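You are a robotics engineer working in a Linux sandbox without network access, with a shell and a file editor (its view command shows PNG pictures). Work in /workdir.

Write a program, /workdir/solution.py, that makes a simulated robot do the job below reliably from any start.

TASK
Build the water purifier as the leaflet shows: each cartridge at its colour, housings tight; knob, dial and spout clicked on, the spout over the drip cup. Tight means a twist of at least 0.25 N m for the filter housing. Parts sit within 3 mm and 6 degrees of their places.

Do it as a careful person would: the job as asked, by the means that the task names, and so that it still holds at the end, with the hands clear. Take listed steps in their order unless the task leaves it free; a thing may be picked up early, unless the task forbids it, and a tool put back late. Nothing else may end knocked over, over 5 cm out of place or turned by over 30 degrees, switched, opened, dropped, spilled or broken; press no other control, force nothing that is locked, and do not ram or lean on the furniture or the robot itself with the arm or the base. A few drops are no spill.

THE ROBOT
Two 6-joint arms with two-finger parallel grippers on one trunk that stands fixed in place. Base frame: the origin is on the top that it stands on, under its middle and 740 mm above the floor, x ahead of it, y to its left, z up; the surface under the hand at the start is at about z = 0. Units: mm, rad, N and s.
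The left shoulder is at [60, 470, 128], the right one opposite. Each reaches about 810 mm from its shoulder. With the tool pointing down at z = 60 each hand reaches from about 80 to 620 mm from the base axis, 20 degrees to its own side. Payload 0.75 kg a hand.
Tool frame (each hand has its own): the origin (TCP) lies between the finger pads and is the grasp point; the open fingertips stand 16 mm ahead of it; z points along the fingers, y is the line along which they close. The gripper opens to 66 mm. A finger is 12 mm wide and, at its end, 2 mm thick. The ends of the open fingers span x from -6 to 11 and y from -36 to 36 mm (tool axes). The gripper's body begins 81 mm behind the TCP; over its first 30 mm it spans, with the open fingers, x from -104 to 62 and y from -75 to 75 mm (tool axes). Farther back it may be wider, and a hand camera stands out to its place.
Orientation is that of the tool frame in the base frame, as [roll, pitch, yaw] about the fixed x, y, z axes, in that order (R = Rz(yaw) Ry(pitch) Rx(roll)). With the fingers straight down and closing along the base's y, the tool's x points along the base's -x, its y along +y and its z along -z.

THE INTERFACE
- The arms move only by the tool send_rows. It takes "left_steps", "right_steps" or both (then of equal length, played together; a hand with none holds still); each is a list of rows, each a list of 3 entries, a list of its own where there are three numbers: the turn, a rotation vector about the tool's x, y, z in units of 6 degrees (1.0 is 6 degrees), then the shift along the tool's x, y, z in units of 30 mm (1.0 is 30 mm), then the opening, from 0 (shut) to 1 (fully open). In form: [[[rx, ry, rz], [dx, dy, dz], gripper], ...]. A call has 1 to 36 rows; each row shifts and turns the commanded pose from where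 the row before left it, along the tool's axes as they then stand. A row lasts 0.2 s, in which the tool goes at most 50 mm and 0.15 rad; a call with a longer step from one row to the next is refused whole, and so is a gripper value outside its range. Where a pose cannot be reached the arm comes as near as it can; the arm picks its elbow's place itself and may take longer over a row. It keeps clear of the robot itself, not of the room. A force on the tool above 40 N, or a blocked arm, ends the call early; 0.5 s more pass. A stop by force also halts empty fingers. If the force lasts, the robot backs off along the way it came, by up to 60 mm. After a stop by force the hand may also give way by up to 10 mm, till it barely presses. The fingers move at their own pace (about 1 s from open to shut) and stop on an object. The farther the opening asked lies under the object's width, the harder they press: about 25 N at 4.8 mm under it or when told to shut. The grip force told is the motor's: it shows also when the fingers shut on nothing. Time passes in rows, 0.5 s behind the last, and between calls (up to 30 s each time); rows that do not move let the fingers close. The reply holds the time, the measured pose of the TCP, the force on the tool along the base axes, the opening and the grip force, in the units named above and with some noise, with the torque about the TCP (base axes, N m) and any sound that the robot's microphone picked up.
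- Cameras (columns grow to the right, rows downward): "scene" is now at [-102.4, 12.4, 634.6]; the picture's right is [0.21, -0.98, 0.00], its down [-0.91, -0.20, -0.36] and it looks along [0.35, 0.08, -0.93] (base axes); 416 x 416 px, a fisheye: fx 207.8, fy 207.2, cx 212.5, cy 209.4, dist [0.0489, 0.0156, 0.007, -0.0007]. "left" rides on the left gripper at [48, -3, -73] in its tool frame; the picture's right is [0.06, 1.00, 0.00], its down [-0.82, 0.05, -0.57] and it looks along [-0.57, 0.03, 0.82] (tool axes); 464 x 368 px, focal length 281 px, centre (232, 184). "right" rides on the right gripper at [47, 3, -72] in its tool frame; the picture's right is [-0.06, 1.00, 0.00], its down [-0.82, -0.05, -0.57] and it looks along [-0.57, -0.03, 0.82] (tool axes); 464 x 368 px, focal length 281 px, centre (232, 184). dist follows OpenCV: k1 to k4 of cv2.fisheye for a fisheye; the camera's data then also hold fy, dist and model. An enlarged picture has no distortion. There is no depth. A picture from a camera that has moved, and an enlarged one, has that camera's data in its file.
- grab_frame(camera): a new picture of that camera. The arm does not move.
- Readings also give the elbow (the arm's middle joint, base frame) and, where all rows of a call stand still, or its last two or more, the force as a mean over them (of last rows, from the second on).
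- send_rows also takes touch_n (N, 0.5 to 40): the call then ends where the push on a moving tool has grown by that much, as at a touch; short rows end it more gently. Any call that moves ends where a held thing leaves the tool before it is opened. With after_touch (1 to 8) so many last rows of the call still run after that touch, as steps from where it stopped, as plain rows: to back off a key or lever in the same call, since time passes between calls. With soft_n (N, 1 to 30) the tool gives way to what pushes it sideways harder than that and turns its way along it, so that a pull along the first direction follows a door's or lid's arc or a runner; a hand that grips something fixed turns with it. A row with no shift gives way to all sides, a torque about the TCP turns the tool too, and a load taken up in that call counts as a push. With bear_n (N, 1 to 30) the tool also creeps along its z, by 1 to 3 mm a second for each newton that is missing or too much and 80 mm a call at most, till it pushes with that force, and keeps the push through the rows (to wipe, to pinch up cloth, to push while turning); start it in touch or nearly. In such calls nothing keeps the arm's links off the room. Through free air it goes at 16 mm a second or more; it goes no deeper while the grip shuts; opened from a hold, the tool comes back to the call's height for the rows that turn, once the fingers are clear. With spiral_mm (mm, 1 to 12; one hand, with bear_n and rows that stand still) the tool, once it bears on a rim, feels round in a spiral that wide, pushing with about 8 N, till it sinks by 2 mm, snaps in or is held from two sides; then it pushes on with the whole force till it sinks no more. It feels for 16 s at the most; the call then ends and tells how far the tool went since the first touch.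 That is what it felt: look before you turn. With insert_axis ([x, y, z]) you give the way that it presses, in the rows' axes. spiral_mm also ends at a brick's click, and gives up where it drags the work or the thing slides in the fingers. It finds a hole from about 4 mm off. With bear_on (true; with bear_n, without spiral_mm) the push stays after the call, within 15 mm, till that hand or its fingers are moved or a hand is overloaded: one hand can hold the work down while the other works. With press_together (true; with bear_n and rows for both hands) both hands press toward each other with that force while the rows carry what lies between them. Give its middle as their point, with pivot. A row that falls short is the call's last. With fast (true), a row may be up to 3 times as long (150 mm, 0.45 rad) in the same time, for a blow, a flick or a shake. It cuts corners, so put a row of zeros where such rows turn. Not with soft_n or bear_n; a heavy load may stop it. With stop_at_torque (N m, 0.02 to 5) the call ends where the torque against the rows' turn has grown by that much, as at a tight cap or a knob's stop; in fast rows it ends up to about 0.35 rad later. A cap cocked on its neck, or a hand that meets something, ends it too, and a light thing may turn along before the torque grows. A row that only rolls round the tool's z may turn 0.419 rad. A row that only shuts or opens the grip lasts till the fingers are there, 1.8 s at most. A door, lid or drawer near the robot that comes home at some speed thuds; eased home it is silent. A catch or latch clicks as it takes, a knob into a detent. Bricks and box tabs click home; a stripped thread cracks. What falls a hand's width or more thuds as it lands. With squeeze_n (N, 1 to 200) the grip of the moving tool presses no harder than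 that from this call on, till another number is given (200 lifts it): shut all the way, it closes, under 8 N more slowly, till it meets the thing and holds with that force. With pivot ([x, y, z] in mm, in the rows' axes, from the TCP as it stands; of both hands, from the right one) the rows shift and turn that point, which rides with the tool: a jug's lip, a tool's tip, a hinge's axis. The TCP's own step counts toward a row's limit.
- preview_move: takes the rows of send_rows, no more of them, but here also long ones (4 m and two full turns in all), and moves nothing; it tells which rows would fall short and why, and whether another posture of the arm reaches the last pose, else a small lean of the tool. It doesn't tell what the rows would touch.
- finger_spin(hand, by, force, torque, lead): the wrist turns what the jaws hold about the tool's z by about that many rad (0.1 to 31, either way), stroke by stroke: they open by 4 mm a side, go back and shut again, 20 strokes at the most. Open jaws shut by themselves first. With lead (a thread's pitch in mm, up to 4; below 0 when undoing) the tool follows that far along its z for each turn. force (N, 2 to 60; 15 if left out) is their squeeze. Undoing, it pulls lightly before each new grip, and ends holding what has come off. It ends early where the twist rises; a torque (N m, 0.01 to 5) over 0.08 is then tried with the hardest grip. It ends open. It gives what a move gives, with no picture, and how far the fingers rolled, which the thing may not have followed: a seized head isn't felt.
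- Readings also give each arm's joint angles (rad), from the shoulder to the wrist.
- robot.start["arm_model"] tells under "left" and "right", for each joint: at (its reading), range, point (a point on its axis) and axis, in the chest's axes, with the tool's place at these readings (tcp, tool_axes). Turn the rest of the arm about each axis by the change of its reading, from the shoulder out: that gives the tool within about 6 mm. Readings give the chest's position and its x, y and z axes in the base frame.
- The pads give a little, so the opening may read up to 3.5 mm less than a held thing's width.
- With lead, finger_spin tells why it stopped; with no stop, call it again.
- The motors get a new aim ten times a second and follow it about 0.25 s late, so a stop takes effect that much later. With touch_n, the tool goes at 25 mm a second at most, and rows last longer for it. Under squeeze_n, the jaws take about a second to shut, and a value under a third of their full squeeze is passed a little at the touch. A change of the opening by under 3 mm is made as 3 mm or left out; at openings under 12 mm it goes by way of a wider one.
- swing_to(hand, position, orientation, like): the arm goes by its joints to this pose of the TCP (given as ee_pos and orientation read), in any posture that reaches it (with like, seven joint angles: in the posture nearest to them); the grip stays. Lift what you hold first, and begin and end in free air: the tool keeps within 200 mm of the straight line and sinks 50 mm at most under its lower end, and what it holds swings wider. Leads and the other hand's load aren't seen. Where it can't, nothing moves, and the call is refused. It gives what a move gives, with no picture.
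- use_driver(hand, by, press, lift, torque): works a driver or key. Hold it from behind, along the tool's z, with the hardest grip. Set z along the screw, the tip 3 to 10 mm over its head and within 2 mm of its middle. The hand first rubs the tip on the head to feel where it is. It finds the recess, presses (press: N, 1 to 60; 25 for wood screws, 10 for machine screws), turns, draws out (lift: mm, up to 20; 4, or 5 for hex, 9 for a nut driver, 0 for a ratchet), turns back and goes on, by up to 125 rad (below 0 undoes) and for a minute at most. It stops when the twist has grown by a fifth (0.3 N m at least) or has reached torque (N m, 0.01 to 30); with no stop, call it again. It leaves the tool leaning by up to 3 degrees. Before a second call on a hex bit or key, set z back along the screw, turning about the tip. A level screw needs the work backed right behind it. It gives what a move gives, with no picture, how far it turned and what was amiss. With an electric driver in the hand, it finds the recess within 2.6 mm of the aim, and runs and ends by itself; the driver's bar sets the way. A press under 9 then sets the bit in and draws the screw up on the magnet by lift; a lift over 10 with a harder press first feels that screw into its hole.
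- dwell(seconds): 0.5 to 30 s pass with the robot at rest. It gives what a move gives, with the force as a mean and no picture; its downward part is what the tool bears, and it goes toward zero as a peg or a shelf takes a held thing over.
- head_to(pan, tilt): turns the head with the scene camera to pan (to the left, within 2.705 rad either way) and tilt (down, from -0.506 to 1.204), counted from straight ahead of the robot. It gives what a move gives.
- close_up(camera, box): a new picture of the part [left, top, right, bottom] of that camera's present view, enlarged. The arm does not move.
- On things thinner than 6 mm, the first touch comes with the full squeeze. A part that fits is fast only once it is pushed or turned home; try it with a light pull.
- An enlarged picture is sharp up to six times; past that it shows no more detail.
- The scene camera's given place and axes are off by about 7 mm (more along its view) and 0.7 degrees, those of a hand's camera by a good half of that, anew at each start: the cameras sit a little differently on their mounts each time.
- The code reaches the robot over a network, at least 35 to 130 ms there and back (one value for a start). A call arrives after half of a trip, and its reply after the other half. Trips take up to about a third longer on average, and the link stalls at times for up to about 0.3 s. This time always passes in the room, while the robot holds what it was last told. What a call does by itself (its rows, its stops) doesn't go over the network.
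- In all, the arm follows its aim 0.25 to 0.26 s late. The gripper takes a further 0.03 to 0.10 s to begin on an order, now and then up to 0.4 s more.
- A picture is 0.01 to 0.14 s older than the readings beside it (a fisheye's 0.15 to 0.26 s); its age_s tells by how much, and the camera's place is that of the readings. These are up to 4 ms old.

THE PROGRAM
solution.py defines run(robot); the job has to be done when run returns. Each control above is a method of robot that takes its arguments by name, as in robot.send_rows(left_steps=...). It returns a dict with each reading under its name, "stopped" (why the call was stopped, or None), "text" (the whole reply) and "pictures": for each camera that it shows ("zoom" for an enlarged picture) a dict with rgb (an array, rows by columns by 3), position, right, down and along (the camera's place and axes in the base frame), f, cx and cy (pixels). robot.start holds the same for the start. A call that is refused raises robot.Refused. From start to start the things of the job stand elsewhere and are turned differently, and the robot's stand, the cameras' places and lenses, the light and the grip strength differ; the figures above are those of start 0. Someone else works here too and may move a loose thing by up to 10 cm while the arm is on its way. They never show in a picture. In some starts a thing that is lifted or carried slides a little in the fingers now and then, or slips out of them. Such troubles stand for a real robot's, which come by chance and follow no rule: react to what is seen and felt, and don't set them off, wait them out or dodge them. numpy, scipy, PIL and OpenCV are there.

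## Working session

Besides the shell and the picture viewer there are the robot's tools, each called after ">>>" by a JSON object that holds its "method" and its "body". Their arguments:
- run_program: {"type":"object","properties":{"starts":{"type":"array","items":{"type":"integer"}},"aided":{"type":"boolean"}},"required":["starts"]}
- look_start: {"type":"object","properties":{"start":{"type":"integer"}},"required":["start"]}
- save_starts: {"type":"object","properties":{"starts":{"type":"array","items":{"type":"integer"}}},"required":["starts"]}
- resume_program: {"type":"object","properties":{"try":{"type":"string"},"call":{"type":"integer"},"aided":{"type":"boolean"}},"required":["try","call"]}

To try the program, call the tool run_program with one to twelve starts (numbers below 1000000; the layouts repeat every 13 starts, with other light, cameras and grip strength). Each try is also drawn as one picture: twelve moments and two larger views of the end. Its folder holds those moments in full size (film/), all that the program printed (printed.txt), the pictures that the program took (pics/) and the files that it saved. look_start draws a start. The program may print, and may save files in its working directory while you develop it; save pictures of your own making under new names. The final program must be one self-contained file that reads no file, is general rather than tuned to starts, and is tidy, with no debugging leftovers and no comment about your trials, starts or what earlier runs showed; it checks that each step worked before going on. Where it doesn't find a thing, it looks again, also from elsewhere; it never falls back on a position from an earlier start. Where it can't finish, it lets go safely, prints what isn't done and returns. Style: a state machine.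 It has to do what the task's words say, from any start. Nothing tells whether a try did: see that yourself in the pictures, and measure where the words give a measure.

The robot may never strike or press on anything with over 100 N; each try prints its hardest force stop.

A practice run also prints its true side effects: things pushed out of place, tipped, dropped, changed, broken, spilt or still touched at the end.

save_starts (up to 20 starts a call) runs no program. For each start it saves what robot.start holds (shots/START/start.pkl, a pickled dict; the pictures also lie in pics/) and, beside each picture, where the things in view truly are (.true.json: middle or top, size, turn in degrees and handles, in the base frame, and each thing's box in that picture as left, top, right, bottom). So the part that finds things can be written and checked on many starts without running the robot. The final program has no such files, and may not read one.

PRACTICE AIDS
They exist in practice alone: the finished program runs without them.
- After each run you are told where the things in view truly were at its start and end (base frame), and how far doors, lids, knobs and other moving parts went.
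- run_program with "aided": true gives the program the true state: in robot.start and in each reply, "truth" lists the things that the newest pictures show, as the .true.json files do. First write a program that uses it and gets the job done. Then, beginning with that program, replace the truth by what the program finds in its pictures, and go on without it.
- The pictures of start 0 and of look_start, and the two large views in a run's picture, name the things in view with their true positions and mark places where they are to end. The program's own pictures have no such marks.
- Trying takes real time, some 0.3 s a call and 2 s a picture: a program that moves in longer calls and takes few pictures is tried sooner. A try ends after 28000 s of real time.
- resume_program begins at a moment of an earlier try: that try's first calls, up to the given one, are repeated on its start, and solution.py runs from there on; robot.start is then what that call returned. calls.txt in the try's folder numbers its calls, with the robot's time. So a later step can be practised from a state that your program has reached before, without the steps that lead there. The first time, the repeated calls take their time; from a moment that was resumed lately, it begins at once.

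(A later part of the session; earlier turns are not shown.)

>>> {"method": "run_program", "body": {"starts": [8], "aided": true}}

```text
start 8: the program crashed; ended at 133 s after 130 calls; force stops 0; side effects: pur seal2 is still touched; picture: runs/009_start8/film.png
truly, at the start (base frame, mm): purifier base middle [265.0, 42.0, 28.0], turned -179.0 degrees; sealing ring middle [303.0, 270.0, 17.0], turned -61.0 degrees; sediment cartridge middle [181.0, -259.0, 48.0], turned -74.0 degrees; sealing ring middle [259.0, 348.0, 17.0], turned -61.0 degrees; carbon cartridge middle [310.0, -446.0, 48.0], turned 37.0 degrees; sealing ring middle [215.0, 427.0, 17.0], turned -61.0 degrees; membrane cartridge middle [257.0, -288.0, 48.0], turned -115.0 degrees; spout collar middle [217.0, 168.0, 5.0], turned -49.0 degrees; drip cup middle [215.0, -374.0, 11.0], turned 154.0 degrees; drip grille middle [396.0, 353.0, 5.0], turned -85.0 degrees; filter housing middle [383.0, -158.0, 29.0], turned -57.0 degrees; filter housing middle [429.0, -303.0, 29.0], turned 160.0 degrees; filter housing middle [444.0, -401.0, 57.0], turned -96.0 degrees; swan-neck spout middle [251.0, -159.0, 73.0], turned -117.0 degrees; flow knob middle [281.0, -84.0, 10.0], turned 46.0 degrees; month dial middle [127.0, -136.0, 7.0], turned 40.0 degrees
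truly, at the end (base frame, mm): purifier base middle [265.0, 42.0, 28.0], turned -179.0 degrees; sealing ring middle [303.0, 272.0, 16.0], turned -61.0 degrees; sediment cartridge middle [181.0, -259.0, 48.0], turned -74.0 degrees; carbon cartridge middle [310.0, -446.0, 48.0], turned 37.0 degrees; sealing ring middle [215.0, 429.0, 18.0], turned -61.0 degrees; membrane cartridge middle [257.0, -288.0, 48.0], turned -115.0 degrees; spout collar middle [217.0, 168.0, 5.0], turned -49.0 degrees; drip grille middle [396.0, 353.0, 5.0], turned -85.0 degrees; filter housing middle [383.0, -158.0, 29.0], turned -57.0 degrees; filter housing middle [429.0, -303.0, 29.0], turned 160.0 degrees; filter housing middle [444.0, -401.0, 57.0], turned -96.0 degrees; swan-neck spout middle [251.0, -159.0, 73.0], turned -117.0 degrees; flow knob middle [281.0, -84.0, 10.0], turned 46.0 degrees; month dial middle [127.0, -136.0, 7.0], turned 40.0 degrees; ribbed board middle [259.0, 351.0, 7.0], turned -61.0 degrees; peg block middle [271.0, -169.0, 14.0], turned -117.0 degrees
Traceback (most recent call last):
  File "solution.py", line 1121, in run
    errs.append(round(float(a.settle(T,.5,tries=1)),1))
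                            ~~~~~~~~^^^^^^^^^^^^^^
  File "solution.py", line 749, in settle
    raise Trouble(f"the {self.side} arm was stopped: {stopped}")
<run_path>.Trouble: the left arm was stopped: stopped in row 4 (left hand): the arm was blocked (forearm on something outside); the commanded pose is now the measured one
```

```bash
cd /workdir; cat $(ls -d runs/*/ | tail -1)/log.txt
```

```text
base [264.54  39.43  -8.79] -179.45943503089822 0.8234732004053137 1.0 20.79427719116211
fingers True
fingers True
left True 0 [ 0.64  0.33  0.25 -4.66 -0.45  2.88] [-0.11 -0.06 -0.35 -4.19  0.66 -1.91] [268.88  48.42] -179.4918237925023 29 15.4
left True 0 [ 1.4   0.62  0.28 -5.   -1.    3.97] [-0.11  0.09 -0.37 -4.27  0.63 -2.08] [267.57  47.15] -179.2940220589237 35 19.0
left True 0 [ 1.37  0.7   0.27 -5.36 -1.34  4.06] [-0.04  0.4  -0.34 -4.48  0.71 -2.24] [268.69  46.73] -179.37758464384163 42 24.6
left True 0 [ 1.11  0.75  0.22 -5.35 -1.32  3.71] [ 0.06  0.38 -0.3  -4.44  0.81 -2.27] [269.55  47.21] -179.470456913318 49 32.1
left True 0 [ 1.06  0.77  0.21 -5.19 -1.21  3.58] [ 0.04  0.18 -0.32 -4.26  0.79 -2.28] [269.25  47.38] -179.4577232129938 62 42.2
left True 0 [ 1.35  0.77  0.19 -5.12 -1.31  4.13] [ 0.15  0.27 -0.25 -4.31  0.93 -2.39] [268.07  46.13] -179.3497716637317 69 47.7
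left True 0 [ 1.33  0.76  0.21 -5.14 -1.28  4.08] [ 0.12  0.27 -0.27 -4.31  0.88 -2.44] [268.15  46.4 ] -179.3550194927615 73 50.5
right True 0 [-2.21  0.51  0.37  0.54  2.3  -1.64] [ 0.25  0.12 -0.22  0.4  -4.26  1.76] [266.14  45.47] -179.60541862973207 81 58.0
right True 0 [-1.53  0.31  0.62  0.28  2.42 -0.24] [ 0.42  0.13 -0.16  0.4  -4.1   1.72] [264.12  44.7 ] -179.94639659448058 85 61.6
right True 0 [-1.36  0.17  0.66 -0.02  2.48  0.2 ] [ 0.2   0.17 -0.26  0.38 -4.33  1.69] [263.92  44.51] -179.94865604568977 89 66.0
right True 0 [-1.31  0.11  0.67 -0.08  2.46  0.38] [ 0.11  0.25 -0.31  0.33 -4.44  1.66] [263.91  44.54] -179.9600406459141 91 67.1
right True 0 [-1.32  0.08  0.7  -0.08  2.43  0.44] [ 0.06  0.26 -0.34  0.31 -4.5   1.67] [263.92  44.57] -179.96644748098723 94 69.0
right True 0 [-1.33  0.05  0.73 -0.09  2.4   0.49] [ 0.01  0.27 -0.37  0.3  -4.56  1.69] [263.95  44.62] -179.97389047945393 96 70.2
right True 0.15 [-1.38  0.35  0.22 -0.03  2.67  0.46] [ 0.09  0.27 -0.35  0.29 -4.49  1.73] [264.26  44.99] 179.99673306300548 98 71.6
miss [ 0.21  1.12  0.56  1.11  2.34  1.66  2.22  2.75  4.96  2.14  2.12  1.66  1.08  1.32  0.99  1.18 10.01] [ 0.81 -0.16 -0.79 -0.27  0.36  0.77]
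sealing ring [1.2, 0.6, 0.4]
sealing ring [1.3]
sealing ring [2.2, 1.0, 1.3, 0.4]
sealing ring [0.6]
sealing ring [0.6, 0.7, 1.2, 1.0, 1.5, 1.5]
spout collar [8.6, 9.0, 9.3, 9.1, 8.0, 7.4]
spout collar [17.4]
drip grille [19.1, 12.8, 10.2, 5.2, 3.6, 1.0]
drip grille [0.8]
b [84.1, 83.8, 83.7, 83.5, 83.3, 83.3]
b [73.2]
b [104.5, 109.1, 102.5, 106.1, 104.7, 107.4]
b [70.1]
```

```bash
cd /workdir; ls dev dev/src runs; wc -l dev/src/*; cat dev/src/10_geometry.py dev/src/20_shapes.py
```

```text
dev:
armfit.py
ba.py
ba2.py
build.py
cal2.py
cal3.py
dbg.py
fing.py
fing2.py
fing3.py
grip_view.py
lib.py
mont.py
ortho.py
play.py
reach.py
sag.py
src
t1.py
t_cal.py
x_base.py

dev/src:
10_geometry.py
20_shapes.py
30_vision.py
40_arm.py
50_planning.py
60_survey.py

runs:
002_start0
003_start0
004_start0
004_start2
004_start8
005_start8
006_start8
007_start8
008_start15
008_start8
009_start8
  153 dev/src/10_geometry.py
  174 dev/src/20_shapes.py
  214 dev/src/30_vision.py
  267 dev/src/40_arm.py
   84 dev/src/50_planning.py
  171 dev/src/60_survey.py
 1063 total
"""Builds the three-stage water purifier of the leaflet.

The program finds the parts with the head camera, calibrates both arms on the
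purifier's base, and then runs a state machine over the leaflet's steps. Each
part is looked at again by the hand before it is taken, measured in the
fingers, brought over its place, felt home and checked.

Units are mm, rad and N. A pose is a 4 x 4 matrix in the robot's base frame.
"""
from dataclasses import dataclass, field

import cv2
import numpy as np
from scipy.optimize import least_squares
from scipy.spatial.transform import Rotation

# ---------------------------------------------------------------- geometry

X_AXIS, Y_AXIS, UP = np.eye(3)
DEG = np.pi / 180


def unit(v):
    return v / np.maximum(np.linalg.norm(v, axis=-1, keepdims=True), 1e-9)


def wrap(angle):
    return (angle + np.pi) % (2 * np.pi) - np.pi


def angle_between(a, b):
    return np.arccos(np.clip(np.sum(unit(a) * unit(b), axis=-1), -1, 1))


def turn(axis, angle):
    """Rotation matrices about coordinate axis 0, 1 or 2."""
    angle = np.asarray(angle, float)
    i, j = (axis + 1) % 3, (axis + 2) % 3
    m = np.zeros(angle.shape + (3, 3))
    m[..., axis, axis] = 1
    m[..., i, i] = m[..., j, j] = np.cos(angle)
    m[..., j, i] = np.sin(angle)
    m[..., i, j] = -m[..., j, i]
    return m


def rotation(vector):
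    return Rotation.from_rotvec(vector).as_matrix()


def rotation_vector(matrix):
    return Rotation.from_matrix(matrix).as_rotvec()


def swing(a, b):
    """The smallest rotation that takes direction a to direction b."""
    return rotation(unit(np.cross(a, b)) * angle_between(a, b))


def pose_of(axes=np.eye(3), place=(0, 0, 0)):
    axes, place = np.asarray(axes, float), np.asarray(place, float)
    pose = np.zeros(np.broadcast_shapes(axes.shape[:-2], place.shape[:-1]) + (4, 4))
    pose[..., :3, :3], pose[..., :3, 3], pose[..., 3, 3] = axes, place, 1
    return pose


def inverse(pose):
    axes = np.swapaxes(pose[..., :3, :3], -1, -2)
    return pose_of(axes, -(axes @ pose[..., :3, 3:])[..., 0])


def carry(pose, points):
    """Points of a pose's own frame in the outer frame."""
    return np.asarray(points, float) @ pose[:3, :3].T + pose[:3, 3]


def shifted(pose, by):
    return pose_of(pose[..., :3, :3], pose[..., :3, 3] + by)


def nudged(pose, step):
    """The pose turned about its own origin by step[:3] and shifted by step[3:], in outer axes."""
    step = np.asarray(step, float)
    return pose_of(rotation(step[..., :3]) @ pose[:3, :3], pose[:3, 3] + step[..., 3:])


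def step_between(a, b):
    """The step that nudges pose a onto pose b."""
    return np.r_[rotation_vector(b[:3, :3] @ a[:3, :3].T), b[:3, 3] - a[:3, 3]]


def heading(pose):
    return np.arctan2(pose[1, 0], pose[0, 0])


def grid(*axes):
    return np.stack(np.meshgrid(*axes, indexing="ij"), -1).reshape(-1, len(axes))


def span(half, step):
    count = int(half / step)
    return np.arange(-count, count + 1) * step


@dataclass
class Solid:
    """A cylinder (radius, half height) or a box (three half sizes) about a pose."""
    pose: np.ndarray
    half: tuple

    def placed(self, pose):
        return Solid(pose @ self.pose, self.half)

    def distance(self, points):
        p = np.abs((points - self.pose[:3, 3]) @ self.pose[:3, :3])
        if len(self.half) == 2:
            p = np.stack([np.hypot(p[..., 0], p[..., 1]), p[..., 2]], -1)
        d = p - self.half
        return np.linalg.norm(np.maximum(d, 0), axis=-1) + np.minimum(d.max(-1), 0)

    def hides(self, points, eye, margin):
        """Whether the lines of sight from the eye to the points pass through the solid."""
        back = inverse(self.pose)
        p = carry(back, points)
        d = carry(back, eye) - p
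        d[np.abs(d) < 1e-9] = 1e-9
        half = np.add(self.half, margin)
        flat = slice(2, 3) if len(half) == 2 else slice(0, 3)
        limit = half[-1:] if len(half) == 2 else half
        a, b = (-limit - p[:, flat]) / d[:, flat], (limit - p[:, flat]) / d[:, flat]
        enter, leave = np.minimum(a, b).max(1), np.maximum(a, b).min(1)
        if len(half) == 2:
            dd = (d[:, :2] ** 2).sum(1)
            middle = -(p[:, :2] * d[:, :2]).sum(1) / dd
            chord = middle ** 2 - ((p[:, :2] ** 2).sum(1) - half[0] ** 2) / dd
            root = np.sqrt(np.maximum(chord, 0))
            enter, leave = np.maximum(enter, middle - root), np.minimum(leave, middle + root)
        return np.maximum(enter, 0) < np.minimum(leave, 1)


def cylinder(radius, low, high, at=(0, 0)):
    return Solid(pose_of(place=(*at, (low + high) / 2)), (radius, (high - low) / 2))


def box(low, high):
    return Solid(pose_of(place=np.add(low, high) / 2), tuple(np.subtract(high, low) / 2))


def rod(start, end, radius):
    along = np.subtract(end, start)
    return Solid(pose_of(swing(UP, along), np.add(start, end) / 2), (radius, np.linalg.norm(along) / 2))


# ------------------------------------------------------------------ shapes
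# A shape tells the edges that an eye sees of it, as rows of
# (x, y, z, direction along the edge, direction out of the edge's dark side, weight, kind).

ANY_EDGE, DARK_INSIDE, DARK_LINE = 0, 1, 2


def edge_rows(points, along, out=0.0, weight=1.0, kind=ANY_EDGE):
    rows = np.zeros((len(points), 11))
    rows[:, :3], rows[:, 3:6], rows[:, 6:9], rows[:, 9], rows[:, 10] = points, along, out, weight, kind
    return rows


def line_edge(start, end, pitch, **looks):
    along = np.subtract(end, start)
    count = max(2, int(np.linalg.norm(along) / pitch))
    share = (np.arange(count)[:, None] + 0.5) / count
    return edge_rows(np.add(start, share * along), unit(along), **looks)


class Lathe:
    """A turned shape. Its profile (radius, height, how plainly that corner shows) runs
    outward along the bottom, up the outside and inward over the top."""
    round = True

    def __init__(self, profile, kind=ANY_EDGE, pitch=2.5):
        self.profile = np.array(profile, float)
        self.kind, self.pitch = kind, pitch
        corners = self.profile[:, :2]
        self.radius, self.height = corners.max(0)
        run = np.roll(corners, -1, 0) - corners
        self.normals = unit(np.stack([run[:, 1], -run[:, 0]], 1))
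        self.solids = [cylinder(self.radius, 0, self.height)]
        section = np.zeros((int(self.height * 8) + 16, int(self.radius * 8) + 16), np.uint8)
        cv2.fillPoly(section, [np.round(corners * 8 + (0, 8)).astype(np.int32)], 1)
        self.section = cv2.erode(section, np.ones((5, 5), np.uint8))

    def hidden(self, points, eye):
        steps = np.geomspace(0.7, 2 * self.radius + self.height, 28)[:, None, None]
        p = points + steps * unit(eye - points)
        row = np.clip(p[..., 2] * 8 + 8.5, 0, self.section.shape[0] - 1).astype(int)
        column = np.clip(np.hypot(p[..., 0], p[..., 1]) * 8 + 0.5, 0, self.section.shape[1] - 1).astype(int)
        return self.section[row, column].any(0)

    def edges(self, eye):
        rows = []
        away, bearing = np.hypot(eye[0], eye[1]), np.arctan2(eye[1], eye[0])
        for i, (r, z, plain) in enumerate(self.profile):
            before, after = self.normals[i - 1], self.normals[i]
            if r > 0 and plain >= 0:
                a = np.linspace(0, 2 * np.pi, max(12, int(2 * np.pi * r / self.pitch)), endpoint=False)
                out = np.stack([np.cos(a), np.sin(a), 0 * a], 1)
                sight = np.stack([out @ eye - r, np.full(len(a), eye[2] - z)], 1)
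                faces = (sight @ before > 0).astype(int) + (sight @ after > 0)
                convex = before[0] * after[1] - before[1] * after[0] > 0
                outline = (faces == 1) & convex
                weight = np.where(outline, 1.0, plain * (faces == 2))
                outer = outline & (r >= self.radius - 2)
                circle = edge_rows(r * out + z * UP, np.cross(UP, out), out, weight, self.kind * outer)
                rows.append(circle[weight > 0])
            r2, z2 = self.profile[(i + 1) % len(self.profile), :2]
            if after[0] > 0.9 and z2 - z > self.pitch:
                reach = (r - after[1] * (eye[2] - z) / after[0]) / max(away, 1e-6)
                for side in (-1, 1) if abs(reach) < 1 else ():
                    a = bearing + side * np.arccos(reach)
                    out = np.array([np.cos(a), np.sin(a), 0])
                    rows.append(line_edge(r * out + z * UP, r2 * out + z2 * UP, self.pitch, out=out,
                                          kind=self.kind * (r >= self.radius - 2)))
        rows = np.concatenate(rows)
        return rows[~self.hidden(rows[:, :3], eye)]


HEAD = Lathe([(0, 0, 0), (23.2, 0, 0), (23.2, 14.8, 0), (22.2, 15.8, 0), (7.2, 15.8, 0), (7.2, 30, 0),
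              (5.2, 32, 0.3), (0, 32, 0)], DARK_INSIDE)
POST = Lathe([(0, 0, 0), (8.95, 0, 0), (8.95, 3, 0), (4, 3, 0), (4, 12, 0), (3, 13, 0), (0, 13, 0)],
             DARK_INSIDE, 1.5)
STUB = Lathe([(0, 0, 0), (9, 0, 0), (9, 13, 0), (8, 14, 0), (6.5, 14, 0), (6.5, 29, 0), (5.5, 30, 0.3),
              (0, 30, 0)], DARK_INSIDE, 1.5)
SEAT = Lathe([(28, 0, 0), (30.5, 0, 0.3), (30.5, 4, 0.3), (28, 4, 0.3)])


class PurifierBase:
    """The base: x runs along it toward the spout, y toward the heads, and z = 0 is the table."""
    round = False
    deck = 24.0
    half = (162.0, 75.0)
    heads = [np.array([x, 35.0, 24.0]) for x in (-115.0, -31.0, 53.0)]
    labels = [np.array([x, -8.4, 24.0]) for x in (-115.0, -31.0, 53.0)]
    dial_post = np.array([-115.0, -43.5, 24.0])
    knob_post = np.array([49.2, -43.5, 24.0])
    stub = np.array([127.0, 35.0, 24.0])
    seat = np.array([125.0, -33.0, 24.0])

    def __init__(self):
        self.features = [(HEAD, at) for at in self.heads] + [
            (POST, self.dial_post), (POST, self.knob_post), (STUB, self.stub), (SEAT, self.seat)]
        self.bosses = [cylinder(23.2, 24, 40, at[:2]) for at in self.heads]
        self.bosses += [cylinder(7.2, 24, 56, at[:2]) for at in self.heads]
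        self.bosses += [cylinder(9, 24, 54, self.stub[:2])]
        self.bosses += [cylinder(5, 24, 37, at[:2]) for at in (self.dial_post, self.knob_post)]
        self.solids = [box((-162, -75, 0), (162, 75, self.deck))] + self.bosses

    def edges(self, eye):
        rows = []
        for i, middle in enumerate(self.labels):
            half, kind = ((32.3, 7.35), DARK_LINE) if i == 0 else ((32.8, 7.85), DARK_INSIDE)
            for out, along, reach, length in self.sides(half):
                at = middle + out * reach
                rows.append(line_edge(at - along * (length - 1.5), at + along * (length - 1.5), 2.5,
                                      out=out, kind=kind))
        for out, along, reach, length in self.sides((160.7, 74.4)):
            if eye @ out < reach - 5:
                at = out * reach + UP * (self.deck - 1.8)
                rows.append(line_edge(at - along * (length - 10), at + along * (length - 10), 7,
                                      out=-out, weight=0.3, kind=DARK_INSIDE))
        rows = np.concatenate(rows)
        for boss in self.bosses:
            rows = rows[~boss.hides(rows[:, :3], eye, 1.0)]
        rows = [rows]
        for shape, at in self.features:
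            rows.append(shape.edges(eye - at))
            rows[-1][:, :3] += at
        return np.concatenate(rows)

    @staticmethod
    def sides(half):
        return [(sign * out, along, reach, length) for sign in (-1, 1)
                for out, along, reach, length in ((X_AXIS, Y_AXIS, *half), (Y_AXIS, X_AXIS, *half[::-1]))]


class Fingers:
    """Both fingers at an opening, in the tool's frame."""
    round = False
    tip_near, tip_far = np.array([8.4, 0.25, 16.0]), np.array([-2.05, 0.2, 16.0])
    outer_near, inner_far = np.array([13.4, 12.5, -10.0]), np.array([-15.2, 3.9, -20.0])

    def __init__(self, opening):
        self.opening = opening

    def corners(self, points, side):
        return (np.array(points, float) + Y_AXIS * self.opening / 2) * (1, side, 1)

    def edges(self, eye):
        rows = []
        for side in (-1, 1):
            a, b, c, d = self.corners([self.outer_near, self.tip_near, self.tip_far, self.inner_far], side)
            inward = -side * Y_AXIS
            rows += [line_edge(a, b + 0.1 * (a - b), 1.0, out=X_AXIS, kind=DARK_INSIDE),
                     line_edge(b + 0.1 * (c - b), c + 0.1 * (b - c), 0.7, out=inward, kind=DARK_INSIDE),
                     line_edge(c + 0.05 * (d - c), d, 1.3, out=inward, kind=DARK_INSIDE)]
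        return np.concatenate(rows)

    def hulls(self):
        root = [(24, 2, -42), (24, 23, -42), (-24, 2, -42), (-24, 23, -42), (26, 3, -52), (26, 24, -52),
                (-26, 3, -52), (-26, 24, -52)]
        tip = [self.tip_near, self.tip_far, self.tip_near + 1.5 * Y_AXIS, self.outer_near, self.inner_far]
        return [self.corners(root + tip, side) for side in (-1, 1)]


RING = Lathe([(25.3, 0, 0), (28.5, 0, 0), (29.5, 1, 0), (29.5, 4, 0), (28.5, 5, 0), (25.3, 5, 0), (24.3, 4, 0),
              (24.3, 1, 0)], DARK_INSIDE)
CARTRIDGE = Lathe([(8.5, 0, 0.5), (19, 0, 0), (20, 1, 0), (20, 94, 0.5), (19, 95, 0), (8.5, 95, 0.5),
                   (7.6, 94, 0.5), (7.6, 1, 0.5)])
HOUSING = Lathe([(24.5, 0, 0.5), (29.5, 0, 0.5), (29.5, 14, 0.5), (27, 14, 0.5), (27, 111, 0.5), (25, 113, 0),
                 (0, 113, 0), (0, 110, 0), (24.5, 110, 0)])
DIAL = Lathe([(0, 0, 0), (19.7, 0, 0), (19.7, 13, 0), (18.8, 14, 0.5), (0, 14, 0)])
KNOB = Lathe([(0, 0, 0), (14.7, 0, 0), (14.7, 19, 0), (13.7, 20, 0.5), (0, 20, 0)])
CUP = Lathe([(0, 0, 0), (26, 0, 0), (27, 1, 0), (27, 22, 1), (24.2, 22, 1), (24.2, 17, 0), (21.8, 17, 0.5),
             (21.8, 3, 0.3), (0, 3, 0)])
GRILLE = Lathe([(0, 0, 0), (23.5, 0, 0), (23.5, 9, 0.7), (0, 9, 0)])
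COLLAR = Lathe([(9.5, 0, 0), (18, 0, 0), (18, 8, 0.5), (16, 10, 0.5), (9.5, 10, 1)], pitch=1.7)
BASE = PurifierBase()
```

```bash
cd /workdir; cat dev/src/30_vision.py dev/src/40_arm.py
```

```text
# ------------------------------------------------------------------ vision

def look_up(image, pixels):
    """Bilinear samples of an image at pixel positions of any shape."""
    flat = (pixels.reshape(-1, 2) - 0.5).astype(np.float32)
    padded = np.resize(flat, (-(-len(flat) // 1024), 1024, 2)) if len(flat) else np.zeros((1, 1, 2), np.float32)
    values = cv2.remap(image, padded, None, cv2.INTER_LINEAR, borderMode=cv2.BORDER_CONSTANT)
    return values.reshape((-1,) + image.shape[2:])[:len(flat)].reshape(pixels.shape[:-1] + image.shape[2:])


def blurred(image, sigma):
    return cv2.GaussianBlur(image, (0, 0), sigma)


class View:
    """A pinhole picture, the pose of its camera and a mask of the pixels that show the room."""

    def __init__(self, rgb, f, centre, pose, free=None):
        self.rgb = np.asarray(rgb, np.float32)
        self.f, self.centre, self.pose = f, np.array(centre, float), pose
        self.free = np.ones(self.rgb.shape[:2], np.float32) if free is None else free
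        self.free[:3], self.free[-3:], self.free[:, :3], self.free[:, -3:] = 0, 0, 0, 0
        self.cache = {}

    @property
    def eye(self):
        return self.pose[:3, 3]

    def project(self, points):
        c = (points - self.eye) @ self.pose[:3, :3]
        depth = np.maximum(c[..., 2], 1.0)
        return self.centre + self.f * c[..., :2] / depth[..., None], depth

    def rays(self, pixels):
        flat = (pixels - self.centre) / self.f
        return np.concatenate([flat, np.ones_like(flat[..., :1])], -1) @ self.pose[:3, :3].T

    def shows(self, points):
        return look_up(self.free, self.project(points)[0]) > 0.99

    def cover(self, points, margin):
        """Masks the outline of the points out."""
        pixels = np.clip(self.project(points)[0], -2e4, 2e4)
        hull = cv2.convexHull(pixels.astype(np.int32))
        cv2.fillConvexPoly(self.free, hull, 0)
        cv2.polylines(self.free, [hull], True, 0, 2 * int(margin) + 1)
        self.cache = {}

    def slopes(self, sigma):
        """Per pixel: the colour gradient's energy, its doubled direction (two values),
        the brightness gradient (two values), the brightness, and the energy of mere grain."""
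        if sigma not in self.cache:
            soft = blurred(self.rgb, sigma)
            gx, gy = (cv2.Sobel(soft, -1, 1 - i, i, scale=1 / 8) for i in (0, 1))
            xx, yy, xy = (gx * gx).mean(2), (gy * gy).mean(2), (gx * gy).mean(2)
            grain = 5 * np.percentile((xx + yy)[self.free > 0][::7], 35) + (0.35 / sigma) ** 2
            self.cache[sigma] = (np.dstack([xx + yy, xx - yy, 2 * xy]) * self.free[..., None],
                                 np.dstack([gx.mean(2), gy.mean(2), soft.mean(2)]), grain)
        return self.cache[sigma]

    def directions(self, sigma):
        """Per pixel, whatever the contrast: the edge's doubled and its signed direction."""
        if (sigma, 0) not in self.cache:
            energy, bright, grain = self.slopes(sigma)
            scale = energy[..., :1] + grain
            self.cache[sigma, 0] = np.dstack([energy[..., 1:] / scale,
                                              bright[..., :2] / np.sqrt(scale) * self.free[..., None]])
        return self.cache[sigma, 0]


def in_picture(view, poses, edges):
    """Pixels, depths and unit normals (out of the dark side) of a shape's edges at one or more poses."""
    relative = inverse(view.pose) @ poses
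    axes = np.swapaxes(relative[..., :3, :3], -1, -2).astype(np.float32)
    points = edges[:, :3].astype(np.float32) @ axes + relative[..., None, :3, 3].astype(np.float32)
    depth = np.maximum(points[..., 2:], 1.0)
    flat = points[..., :2] / depth
    along, out = (edges[:, i:i + 3].astype(np.float32) @ axes for i in (3, 6))
    along, out = along[..., :2] - flat * along[..., 2:], out[..., :2] - flat * out[..., 2:]
    normal = unit(np.stack([along[..., 1], -along[..., 0]], -1))
    normal *= np.where((normal * out).sum(-1, keepdims=True) < 0, -1, 1)
    return view.centre + view.f * flat, depth[..., 0], normal


def doubled(normal):
    return np.stack([normal[..., 0] ** 2 - normal[..., 1] ** 2, 2 * normal[..., 0] * normal[..., 1]], -1)


def agreement(view, shape, poses, sigma, count):
    """How well the picture's edges run along the shape's, for many poses at once (at most 1)."""
    poses = poses.copy()
    eyes = np.einsum("nji,nj->ni", poses[:, :3, :3], view.eye - poses[:, :3, 3])
    if shape.round:
        poses[:, :3, :3] = poses[:, :3, :3] @ turn(2, np.arctan2(eyes[:, 1], eyes[:, 0]))
        eyes = np.stack([np.hypot(eyes[:, 0], eyes[:, 1]), 0 * eyes[:, 0], eyes[:, 2]], 1)
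    keys = np.round(unit(eyes) * 5).astype(int) @ (1, 16, 256)
    scores = np.zeros(len(poses))
    for key in np.unique(keys):
        members = np.flatnonzero(keys == key)
        edges = shape.edges(eyes[members].mean(0))
        edges = edges[edges[:, 10] != DARK_LINE]
        shares = np.cumsum(edges[:, 9]) / edges[:, 9].sum()
        edges = edges[np.searchsorted(shares, (np.arange(count) + 0.5) / count)]
        for some in np.array_split(members, 1 + len(members) * count // 200000):
            pixels, _, normal = in_picture(view, poses[some], edges)
            found = look_up(view.directions(sigma), pixels)
            score = (found[..., :2] * doubled(normal)).sum(-1)
            wrong_way = (edges[:, 10] == DARK_INSIDE) & ((found[..., 2:] * normal).sum(-1) < 0)
            scores[some] = np.where(wrong_way, 0, np.maximum(score, -0.2)).mean(1)
    return scores


def best_poses(view, shape, poses, sigma, wanted, apart):
    """The few poses out of many that agree best with the picture, each unlike the better ones."""
    if len(poses) > 3000:
        rough = agreement(view, shape, poses, sigma, 20)
        poses = poses[np.argsort(-rough)[:max(3000, len(poses) // 25)]]
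    if not len(poses):
        return []
    poses = poses[np.argsort(-agreement(view, shape, poses, sigma, 100))]
    marks = poses[:, :3, 3:] + poses[:, :3, :3] @ np.diag([0.0 if shape.round else 60.0, 0.0, 60.0])
    chosen, left = [], np.ones(len(poses), bool)
    while left.any() and len(chosen) < wanted:
        i = np.argmax(left)
        chosen.append(poses[i])
        left &= np.linalg.norm(marks - marks[i], axis=1).max(1) > apart
    return chosen


@dataclass
class Fit:
    """A shape's pose, the share of its visible edges that were found there, the share of its
    edges that is visible, and the information matrix of a step from that pose."""
    pose: np.ndarray
    found: float = 0.0
    visible: float = 0.0
    information: np.ndarray = field(default_factory=lambda: np.zeros((6, 6)))


def edge_candidates(view, edges, pixels, normal, reach):
    """For each edge point: the offsets (px) along its normal of the best few edges, and their strengths."""
    energy, bright, grain = view.slopes(1.0)
    step = 0.5 if reach < 8 else 1.0
    offsets = span(reach + 1, step)
    line = pixels[:, None] + offsets[:, None] * normal[:, None]
    found, shade = look_up(energy, line), look_up(bright, line)
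    aligned = (found[..., 1:] * doubled(normal)[:, None]).sum(-1)
    height = np.sqrt(np.maximum(found[..., 0] + aligned, 0) / 2)
    strength = np.maximum(aligned, 0) / (found[..., 0] + grain)
    rising = (shade[..., :2] * normal[:, None]).sum(-1) > 0
    strength[(edges[:, 10:] == DARK_INSIDE) & ~rising] = 0
    thin = edges[:, 10] == DARK_LINE
    height[thin] = -shade[thin, :, 2]
    k = int(2 / step)
    dip = np.roll(shade[thin, :, 2], k, 1) + np.roll(shade[thin, :, 2], -k, 1) - 2 * shade[thin, :, 2]
    strength[thin] = np.maximum(dip, 0) ** 2 / (dip ** 2 + 16 * grain)
    before, here, after = height[:, :-2], height[:, 1:-1], height[:, 2:]
    places = offsets[1:-1] + step * 0.5 * (after - before) / np.maximum(2 * here - before - after, 1e-6)
    strength = (strength[:, 1:-1] * ((here > before) & (here >= after))) ** 2
    contrast = np.where(thin[:, None], 1.0, here) * (strength > 0)
    strength *= (contrast / np.maximum(contrast.max(1, keepdims=True), 1e-6)) ** 0.3
    best = np.argsort(-strength, 1)[:, :5]
    strength = np.take_along_axis(strength, best, 1)
    return np.take_along_axis(places, best, 1) * (strength > 0), strength


def fit_shape(views, shape, pose, spread, reach, blockers=(), expected=None, axes=np.eye(3)):
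    """Moves a shape till its edges lie on those of the pictures.

    spread: how far it may turn (three angles) and shift (three lengths) from the expected pose,
    about and along the given axes. reach: how far off its edges may be at first, in mm."""
    expected = pose if expected is None else expected
    both = np.kron(np.eye(2), axes)
    prior = both @ np.diag(1 / np.square(spread)) @ both.T
    result = Fit(pose)
    for reach in [reach * 0.55 ** i for i in range(int(np.log(max(reach, 0.6) / 0.6) / 0.6) + 1)] + [0.0]:
        measured, total = [], 0.0
        for view in views:
            edges = shape.edges(carry(inverse(pose), view.eye))
            total += edges[:, 9].sum()
            edges = edges[view.shows(carry(pose, edges[:, :3]))]
            for solid in blockers:
                edges = edges[~solid.hides(carry(pose, edges[:, :3]), view.eye, 1.5)]
            if len(edges) < 6:
                continue
            pixels, depth, normal = in_picture(view, pose, edges)
            scale = view.f / np.median(depth)
            width = np.clip(reach * scale / 2, max(0.8, 0.15 * scale), 25)
            places, strength = edge_candidates(view, edges, pixels, normal, 2.5 * width)
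            measured.append((view, edges, pixels, normal, places, strength, width, np.hypot(1.0, 0.2 * scale)))
        if not measured:
            return Fit(pose)
        for _ in range(4):
            information, pull, found, visible = np.zeros((6, 6)), np.zeros(6), 0.0, 0.0
            for view, edges, pixels, normal, places, strength, width, noise in measured:
                points = carry(pose, edges[:, :3])
                now, depth = view.project(points)
                misses = places - ((now - pixels) * normal).sum(1, keepdims=True)
                belief = strength * np.exp(-0.5 * (misses / width) ** 2)
                sure = belief.sum(1) / (belief.sum(1) + 0.15)
                miss = (belief * misses).sum(1) / (belief.sum(1) + 1e-9)
                lean = -((now - view.centre) * normal).sum(1, keepdims=True)
                slope = np.hstack([normal * view.f, lean]) / depth[:, None] @ view.pose[:3, :3].T
                jacobian = np.hstack([np.cross(points - pose[:3, 3], slope), slope])
                weighted = jacobian.T * (edges[:, 9] * sure / max(noise, width / 2) ** 2)
                information += weighted @ jacobian
                pull += weighted @ miss
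                found += edges[:, 9] @ np.minimum(belief.max(1) / 0.5, 1)
                visible += edges[:, 9].sum()
            pose = nudged(pose, np.linalg.solve(information + prior, pull + prior @ step_between(pose, expected)))
        result = Fit(pose, found / visible, visible / total, information)
    return result


# -------------------------------------------------------------------- arms

UPPER_ARM, ELBOW_BEND = np.hypot(300, 59.55), np.arctan2(59.55, 300)
FOREARM, HAND = 300.0, 199.7
FULL_OPENING = 66.0
TOOL_IN_LINK = np.array([[0.0, 0, 1], [0, 1, 0], [-1, 0, 0]])
POINTING_DOWN = np.diag([-1.0, 1, -1])
PINCH = np.array([3.0, 0.0, 16.0])  # the middle between the fingertips, in the tool's frame


class Trouble(Exception):
    """A step did not work; the state machine decides what to try next."""


def tool_axes(bearing, lean):
    """Fingers level with each other, pointing down and leaning toward the bearing."""
    return turn(2, bearing) @ turn(1, -np.asarray(lean, float)) @ POINTING_DOWN


def hand_points(opening):
    """Points on the hand's surface in the tool's frame; the fingers come first."""
    fingers = []
    for z, back, front, inner, outer in ((16, -2, 8.5, 0, 2), (6, -6, 11, 0.5, 6.5), (-6, -10, 14, 1, 11),
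                                         (-20, -15, 18, 2, 16), (-34, -21, 22, 3, 21), (-48, -26, 27, 3, 24),
                                         (-64, -22, 22, 3, 24)):
        fingers += [(x, side * (opening / 2 + y), z) for side in (-1, 1) for x in (back, (back + front) / 2, front)
                    for y in (inner, outer)]
    bar = grid((-21, 23), np.linspace(-75, 75, 9), (-72, -102))
    camera = grid((26, 42, 62), (-9, 9), (-71, -92))
    block = [(x, y, z) for x, z in ((-36, -80), (-62, -103), (-78, -96), (-95, -89), (-113, -118), (-72, -137))
             for y in (-22, 0, 22)]
    wrist = [(33 * np.cos(a), 33 * np.sin(a), z) for z in (-125, -160, -195, -225) for a in np.arange(6) * 60 * DEG]
    return np.concatenate([fingers, bar, camera, block, wrist])


class Arm:
    """One arm with its camera. Joints and poses are the true ones unless named as read or aimed."""

    def __init__(self, rig, side):
        self.rig, self.side = rig, side
        start = rig.reading
        model = start["arm_model"][side]
        self.sign = np.sign(model["axis"][0][2])
        self.shoulder = np.add(model["point"][1], start["chest position"])
        self.limits = np.delete(model["range"], 2, 0)
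        self.offsets = np.zeros(6)
        picture = start["pictures"][side]
        self.told_mount = inverse(self.read_pose) @ camera_pose(picture)
        self.mount = self.told_mount
        self.focal = picture["f"]
        self.size = np.array(picture["rgb"].shape[1::-1])
        self.jaw = 1.0
        self.aim = self.read_joints
        self.aim_known = False
        self.bias = np.zeros(6)
        self.way = np.zeros(6)

    # kinematics

    def links(self, q):
        """The elbow, the wrist and the tool's pose."""
        q = np.moveaxis(np.asarray(q, float), -1, 0)
        waist = turn(2, self.sign * q[0])
        elbow = self.shoulder + (waist @ turn(1, q[1] + ELBOW_BEND))[..., 2] * UPPER_ARM
        forearm = waist @ turn(1, q[1] + q[2] - np.pi / 2)
        wrist = elbow + forearm[..., 0] * FOREARM
        hand = forearm @ turn(0, self.sign * q[3]) @ turn(1, q[4]) @ turn(0, self.sign * q[5])
        return elbow, wrist, pose_of(hand @ TOOL_IN_LINK, wrist + hand[..., 0] * HAND)

    def forward(self, q):
        return self.links(q)[2]

    def solve(self, pose):
        """Joints for tool poses, and how much room (rad) they leave to every limit; below 0: out of reach."""
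        d = pose[..., :3, 3] - pose[..., :3, 2] * HAND - self.shoulder
        reach = np.linalg.norm(d, axis=-1)
        waist = np.arctan2(d[..., 1], d[..., 0])
        raised = np.arccos(np.clip((UPPER_ARM ** 2 + reach ** 2 - FOREARM ** 2) / (2 * UPPER_ARM * reach), -1, 1))
        bent = np.arccos(np.clip((reach ** 2 - UPPER_ARM ** 2 - FOREARM ** 2) / (2 * UPPER_ARM * FOREARM), -1, 1))
        shoulder = np.arctan2(np.hypot(d[..., 0], d[..., 1]), d[..., 2]) - raised - ELBOW_BEND
        elbow = bent + ELBOW_BEND
        forearm = turn(2, waist) @ turn(1, shoulder + elbow - np.pi / 2)
        m = np.swapaxes(forearm, -1, -2) @ pose[..., :3, :3] @ TOOL_IN_LINK.T
        q = np.stack([self.sign * waist, shoulder, elbow, self.sign * np.arctan2(m[..., 1, 0], -m[..., 2, 0]),
                      np.arccos(np.clip(m[..., 0, 0], -1, 1)), self.sign * np.arctan2(m[..., 0, 1], m[..., 0, 2])], -1)
        read = q - self.offsets
        room = np.minimum(read - self.limits[:, 0], self.limits[:, 1] - read).min(-1) - 0.04
        return q, np.min([room, bent - 0.2, q[..., 4] - 0.3, 2.0 - np.abs(q[..., 3]), 2.0 - np.abs(q[..., 0])], 0)

    def joint_step(self, q, pose, target):
        """The small change of joints that moves the tool from the pose to the target."""
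        scale = np.array([150, 150, 150, 1, 1, 1])
        here = self.forward(q)
        slopes = np.stack([step_between(here, t) for t in self.forward(q + 1e-5 * np.eye(6))], 1) * 1e5
        slopes *= scale[:, None]
        return np.linalg.solve(slopes.T @ slopes + 100 * np.eye(6), slopes.T @ (step_between(pose, target) * scale))

    # readings

    def reads(self, name):
        return self.rig.reading[f"{self.side}_{name}"]

    @property
    def read_pose(self):
        return pose_of(Rotation.from_euler("xyz", self.reads("orientation")).as_matrix(), self.reads("ee_pos"))

    @property
    def read_joints(self):
        q = np.delete(self.reads("joint angles"), 2)
        return q + self.joint_step(q, self.forward(q), self.read_pose)

    @property
    def joints(self):
        return self.read_joints + self.offsets

    @property
    def pose(self):
        return self.forward(self.joints)

    @property
    def opening(self):
        return self.reads("grip_width")

    # motion

    def lag(self, q, way):
        """How far the aim must lead joints that move in the given ways, against weight and friction."""
        elbow, wrist, _ = self.links(q)
        lever = np.linalg.norm(wrist[..., :2] - self.shoulder[:2], axis=-1)[..., None] / 1000
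        sag = np.array([0, 2, -9, 0, -1, 0]) + lever * np.array([0, -42, 0, 0, 0, 0])
        friction = np.array([5, 5, 8, 4, 3, 4]) + lever * np.array([0, 14, 0, 0, 0, 0])
        return (sag + friction * way) / 1000 + self.bias

    def send(self, rows, **options):
        self.rig.take(self.rig.robot.send_rows(**{f"{self.side}_steps": rows}, **options))
        return self.rig.reading["stopped"]

    def lose_aim(self):
        self.way, self.bias = np.zeros(6), np.zeros(6)
        self.aim = self.read_joints + self.lag(self.read_joints, self.way)
        self.aim_known = False

    def renew_aim(self):
        """Sets the aim afresh, in free air, after a call that left it unknown."""
        if not self.aim_known:
            self.lose_aim()
            aim = self.forward(self.aim)
            try:
                self.rig.take(self.rig.robot.swing_to(
                    hand=self.side, position=aim[:3, 3].tolist(), like=np.insert(self.aim, 2, 0).tolist(),
                    orientation=Rotation.from_matrix(aim[:3, :3]).as_euler("xyz").tolist()))
                self.aim_known = True
            except self.rig.robot.Refused:
                pass

    def follow(self, path, learn=True, **options):
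        """Plays a path of joints, one row each. Returns why it was stopped, or None."""
        last, aims = self.read_joints, [self.aim]
        for q in np.asarray(path) - self.offsets:
            moves = np.abs(q - last) > 4e-4
            self.way = np.where(moves, np.sign(q - last), self.way)
            aims.append(np.where(moves, q + self.lag(q, self.way), aims[-1]))
            last = np.where(moves, q, last)
        moved = np.abs(aims[-1] - self.aim) > 0
        rows = []
        poses = self.forward(aims)
        for before, after in zip(poses, poses[1:]):
            step = step_between(np.eye(4), inverse(before) @ after)
            parts = int(max(np.linalg.norm(step[:3]) / 0.145, np.linalg.norm(step[3:]) / 48)) + 1
            for i in range(parts):
                shift = rotation(-step[:3] * i / parts) @ step[3:] / parts
                rows.append([(step[:3] / parts / (6 * DEG)).tolist(), (shift / 30).tolist(), self.jaw])
        for some in np.array_split(np.arange(len(rows)), -(-len(rows) // 36)):
            stopped = self.send([rows[i] for i in some], **options)
            if stopped:
                self.lose_aim()
                return stopped
        self.aim = aims[-1]
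        if learn:
            self.bias += np.clip(0.7 * (last - self.read_joints), -0.01, 0.01) * moved
        return None

    def line(self, target, speed):
        """Joints along the straight way to a tool pose, a row's travel apart."""
        start = self.pose
        step = step_between(start, target)
        count = int(max(np.linalg.norm(step[3:]) / (speed * 0.2), np.linalg.norm(step[:3]) / 0.08)) + 1
        path, room = self.solve(nudged(start, np.arange(1, count + 1)[:, None] / count * step))
        if room.min() < -0.17 or np.abs(np.diff([self.joints, *path], axis=0)).max() > 0.8:
            raise Trouble("a straight move leaves the arm's reach")
        return path

    def glide(self, target, speed=80):
        stopped = self.follow(self.line(target, speed))
        if stopped:
            raise Trouble(f"the {self.side} arm was stopped: {stopped}")

    def settle(self, target, within=0.6, point=PINCH, tries=7):
        """Works against the joints' friction till a point of the tool is where the target has it."""
        for _ in range(tries + 1):
            pose, q = self.pose, self.joints
            miss = carry(target, point) - carry(pose, point)
            error = max(np.linalg.norm(miss * (1, 1, 0.6)), np.linalg.norm(step_between(pose, target)[:3]) * 50)
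            if error < within or _ == tries:
                return error
            stopped = self.follow([q + self.joint_step(q, pose, target)])
            if stopped:
                raise Trouble(f"the {self.side} arm was stopped: {stopped}")

    def travel(self, corners):
        """Runs through a list of joints, easing in and out."""
        corners = np.array(corners)
        dense = np.concatenate([np.linspace(a, b, 25, endpoint=False) for a, b in zip(corners, corners[1:])]
                               + [corners[-1:]])
        poses = self.forward(dense)
        shift = np.linalg.norm(np.diff(poses[:, :3, 3], axis=0), axis=1) / 42
        spin = Rotation.from_matrix(np.swapaxes(poses[:-1, :3, :3], 1, 2) @ poses[1:, :3, :3]).magnitude() / 0.13
        clock = np.r_[0, np.cumsum(np.max([shift, spin, np.abs(np.diff(dense, axis=0)).max(1) / 0.17], 0))]
        pace = np.ones(int(clock[-1]) + 3)
        pace[[0, -1]], pace[[1, -2]] = 0.3, np.minimum(pace[[1, -2]], 0.7)
        ticks = np.cumsum(pace) / pace.sum() * clock[-1]
        stopped = self.follow(np.stack([np.interp(ticks, clock, joint) for joint in dense.T], 1))
        if stopped:
            raise Trouble(f"the {self.side} arm was stopped: {stopped}")

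    def set_jaw(self, opening, squeeze=200):
        self.jaw = float(np.clip(opening / FULL_OPENING, 0, 1))
        self.send([[[0, 0, 0], [0, 0, 0], self.jaw]], squeeze_n=squeeze)

    # pictures

    def look(self, around=None, zoom=1.0):
        """A picture of the hand camera with the fingers masked; enlarged around a point if asked."""
        pose = self.pose
        camera = pose @ self.mount
        if around is None or zoom <= 1:
            picture = self.rig.robot.grab_frame(camera=self.side)["pictures"][self.side]
        else:
            c = carry(inverse(camera), around)
            half = self.size / 2 / zoom
            middle = np.clip(self.size / 2 + self.focal * c[:2] / max(c[2], 1), half, self.size - half)
            window = np.round(np.r_[middle - half, middle + half]).astype(int).tolist()
            picture = self.rig.robot.close_up(camera=self.side, box=window)["pictures"]["zoom"]
        view = View(picture["rgb"], picture["f"], (picture["cx"], picture["cy"]), camera)
        for hull in Fingers(self.opening).hulls():
            view.cover(carry(pose, hull), 3 + view.f / 140)
        return view


def camera_pose(picture):
    axes = np.stack([picture["right"], picture["down"], picture["along"]], 1)
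    return pose_of(Rotation.from_matrix(axes).as_matrix(), picture["position"])


class Rig:
    """The robot and its newest readings."""

    def __init__(self, robot):
        self.robot = robot
        self.reading = dict(robot.start)
        self.arms = [Arm(self, side) for side in ("left", "right")]

    def take(self, reply):
        self.reading.update(reply)
        self.reading["text"] = reply["text"]
```

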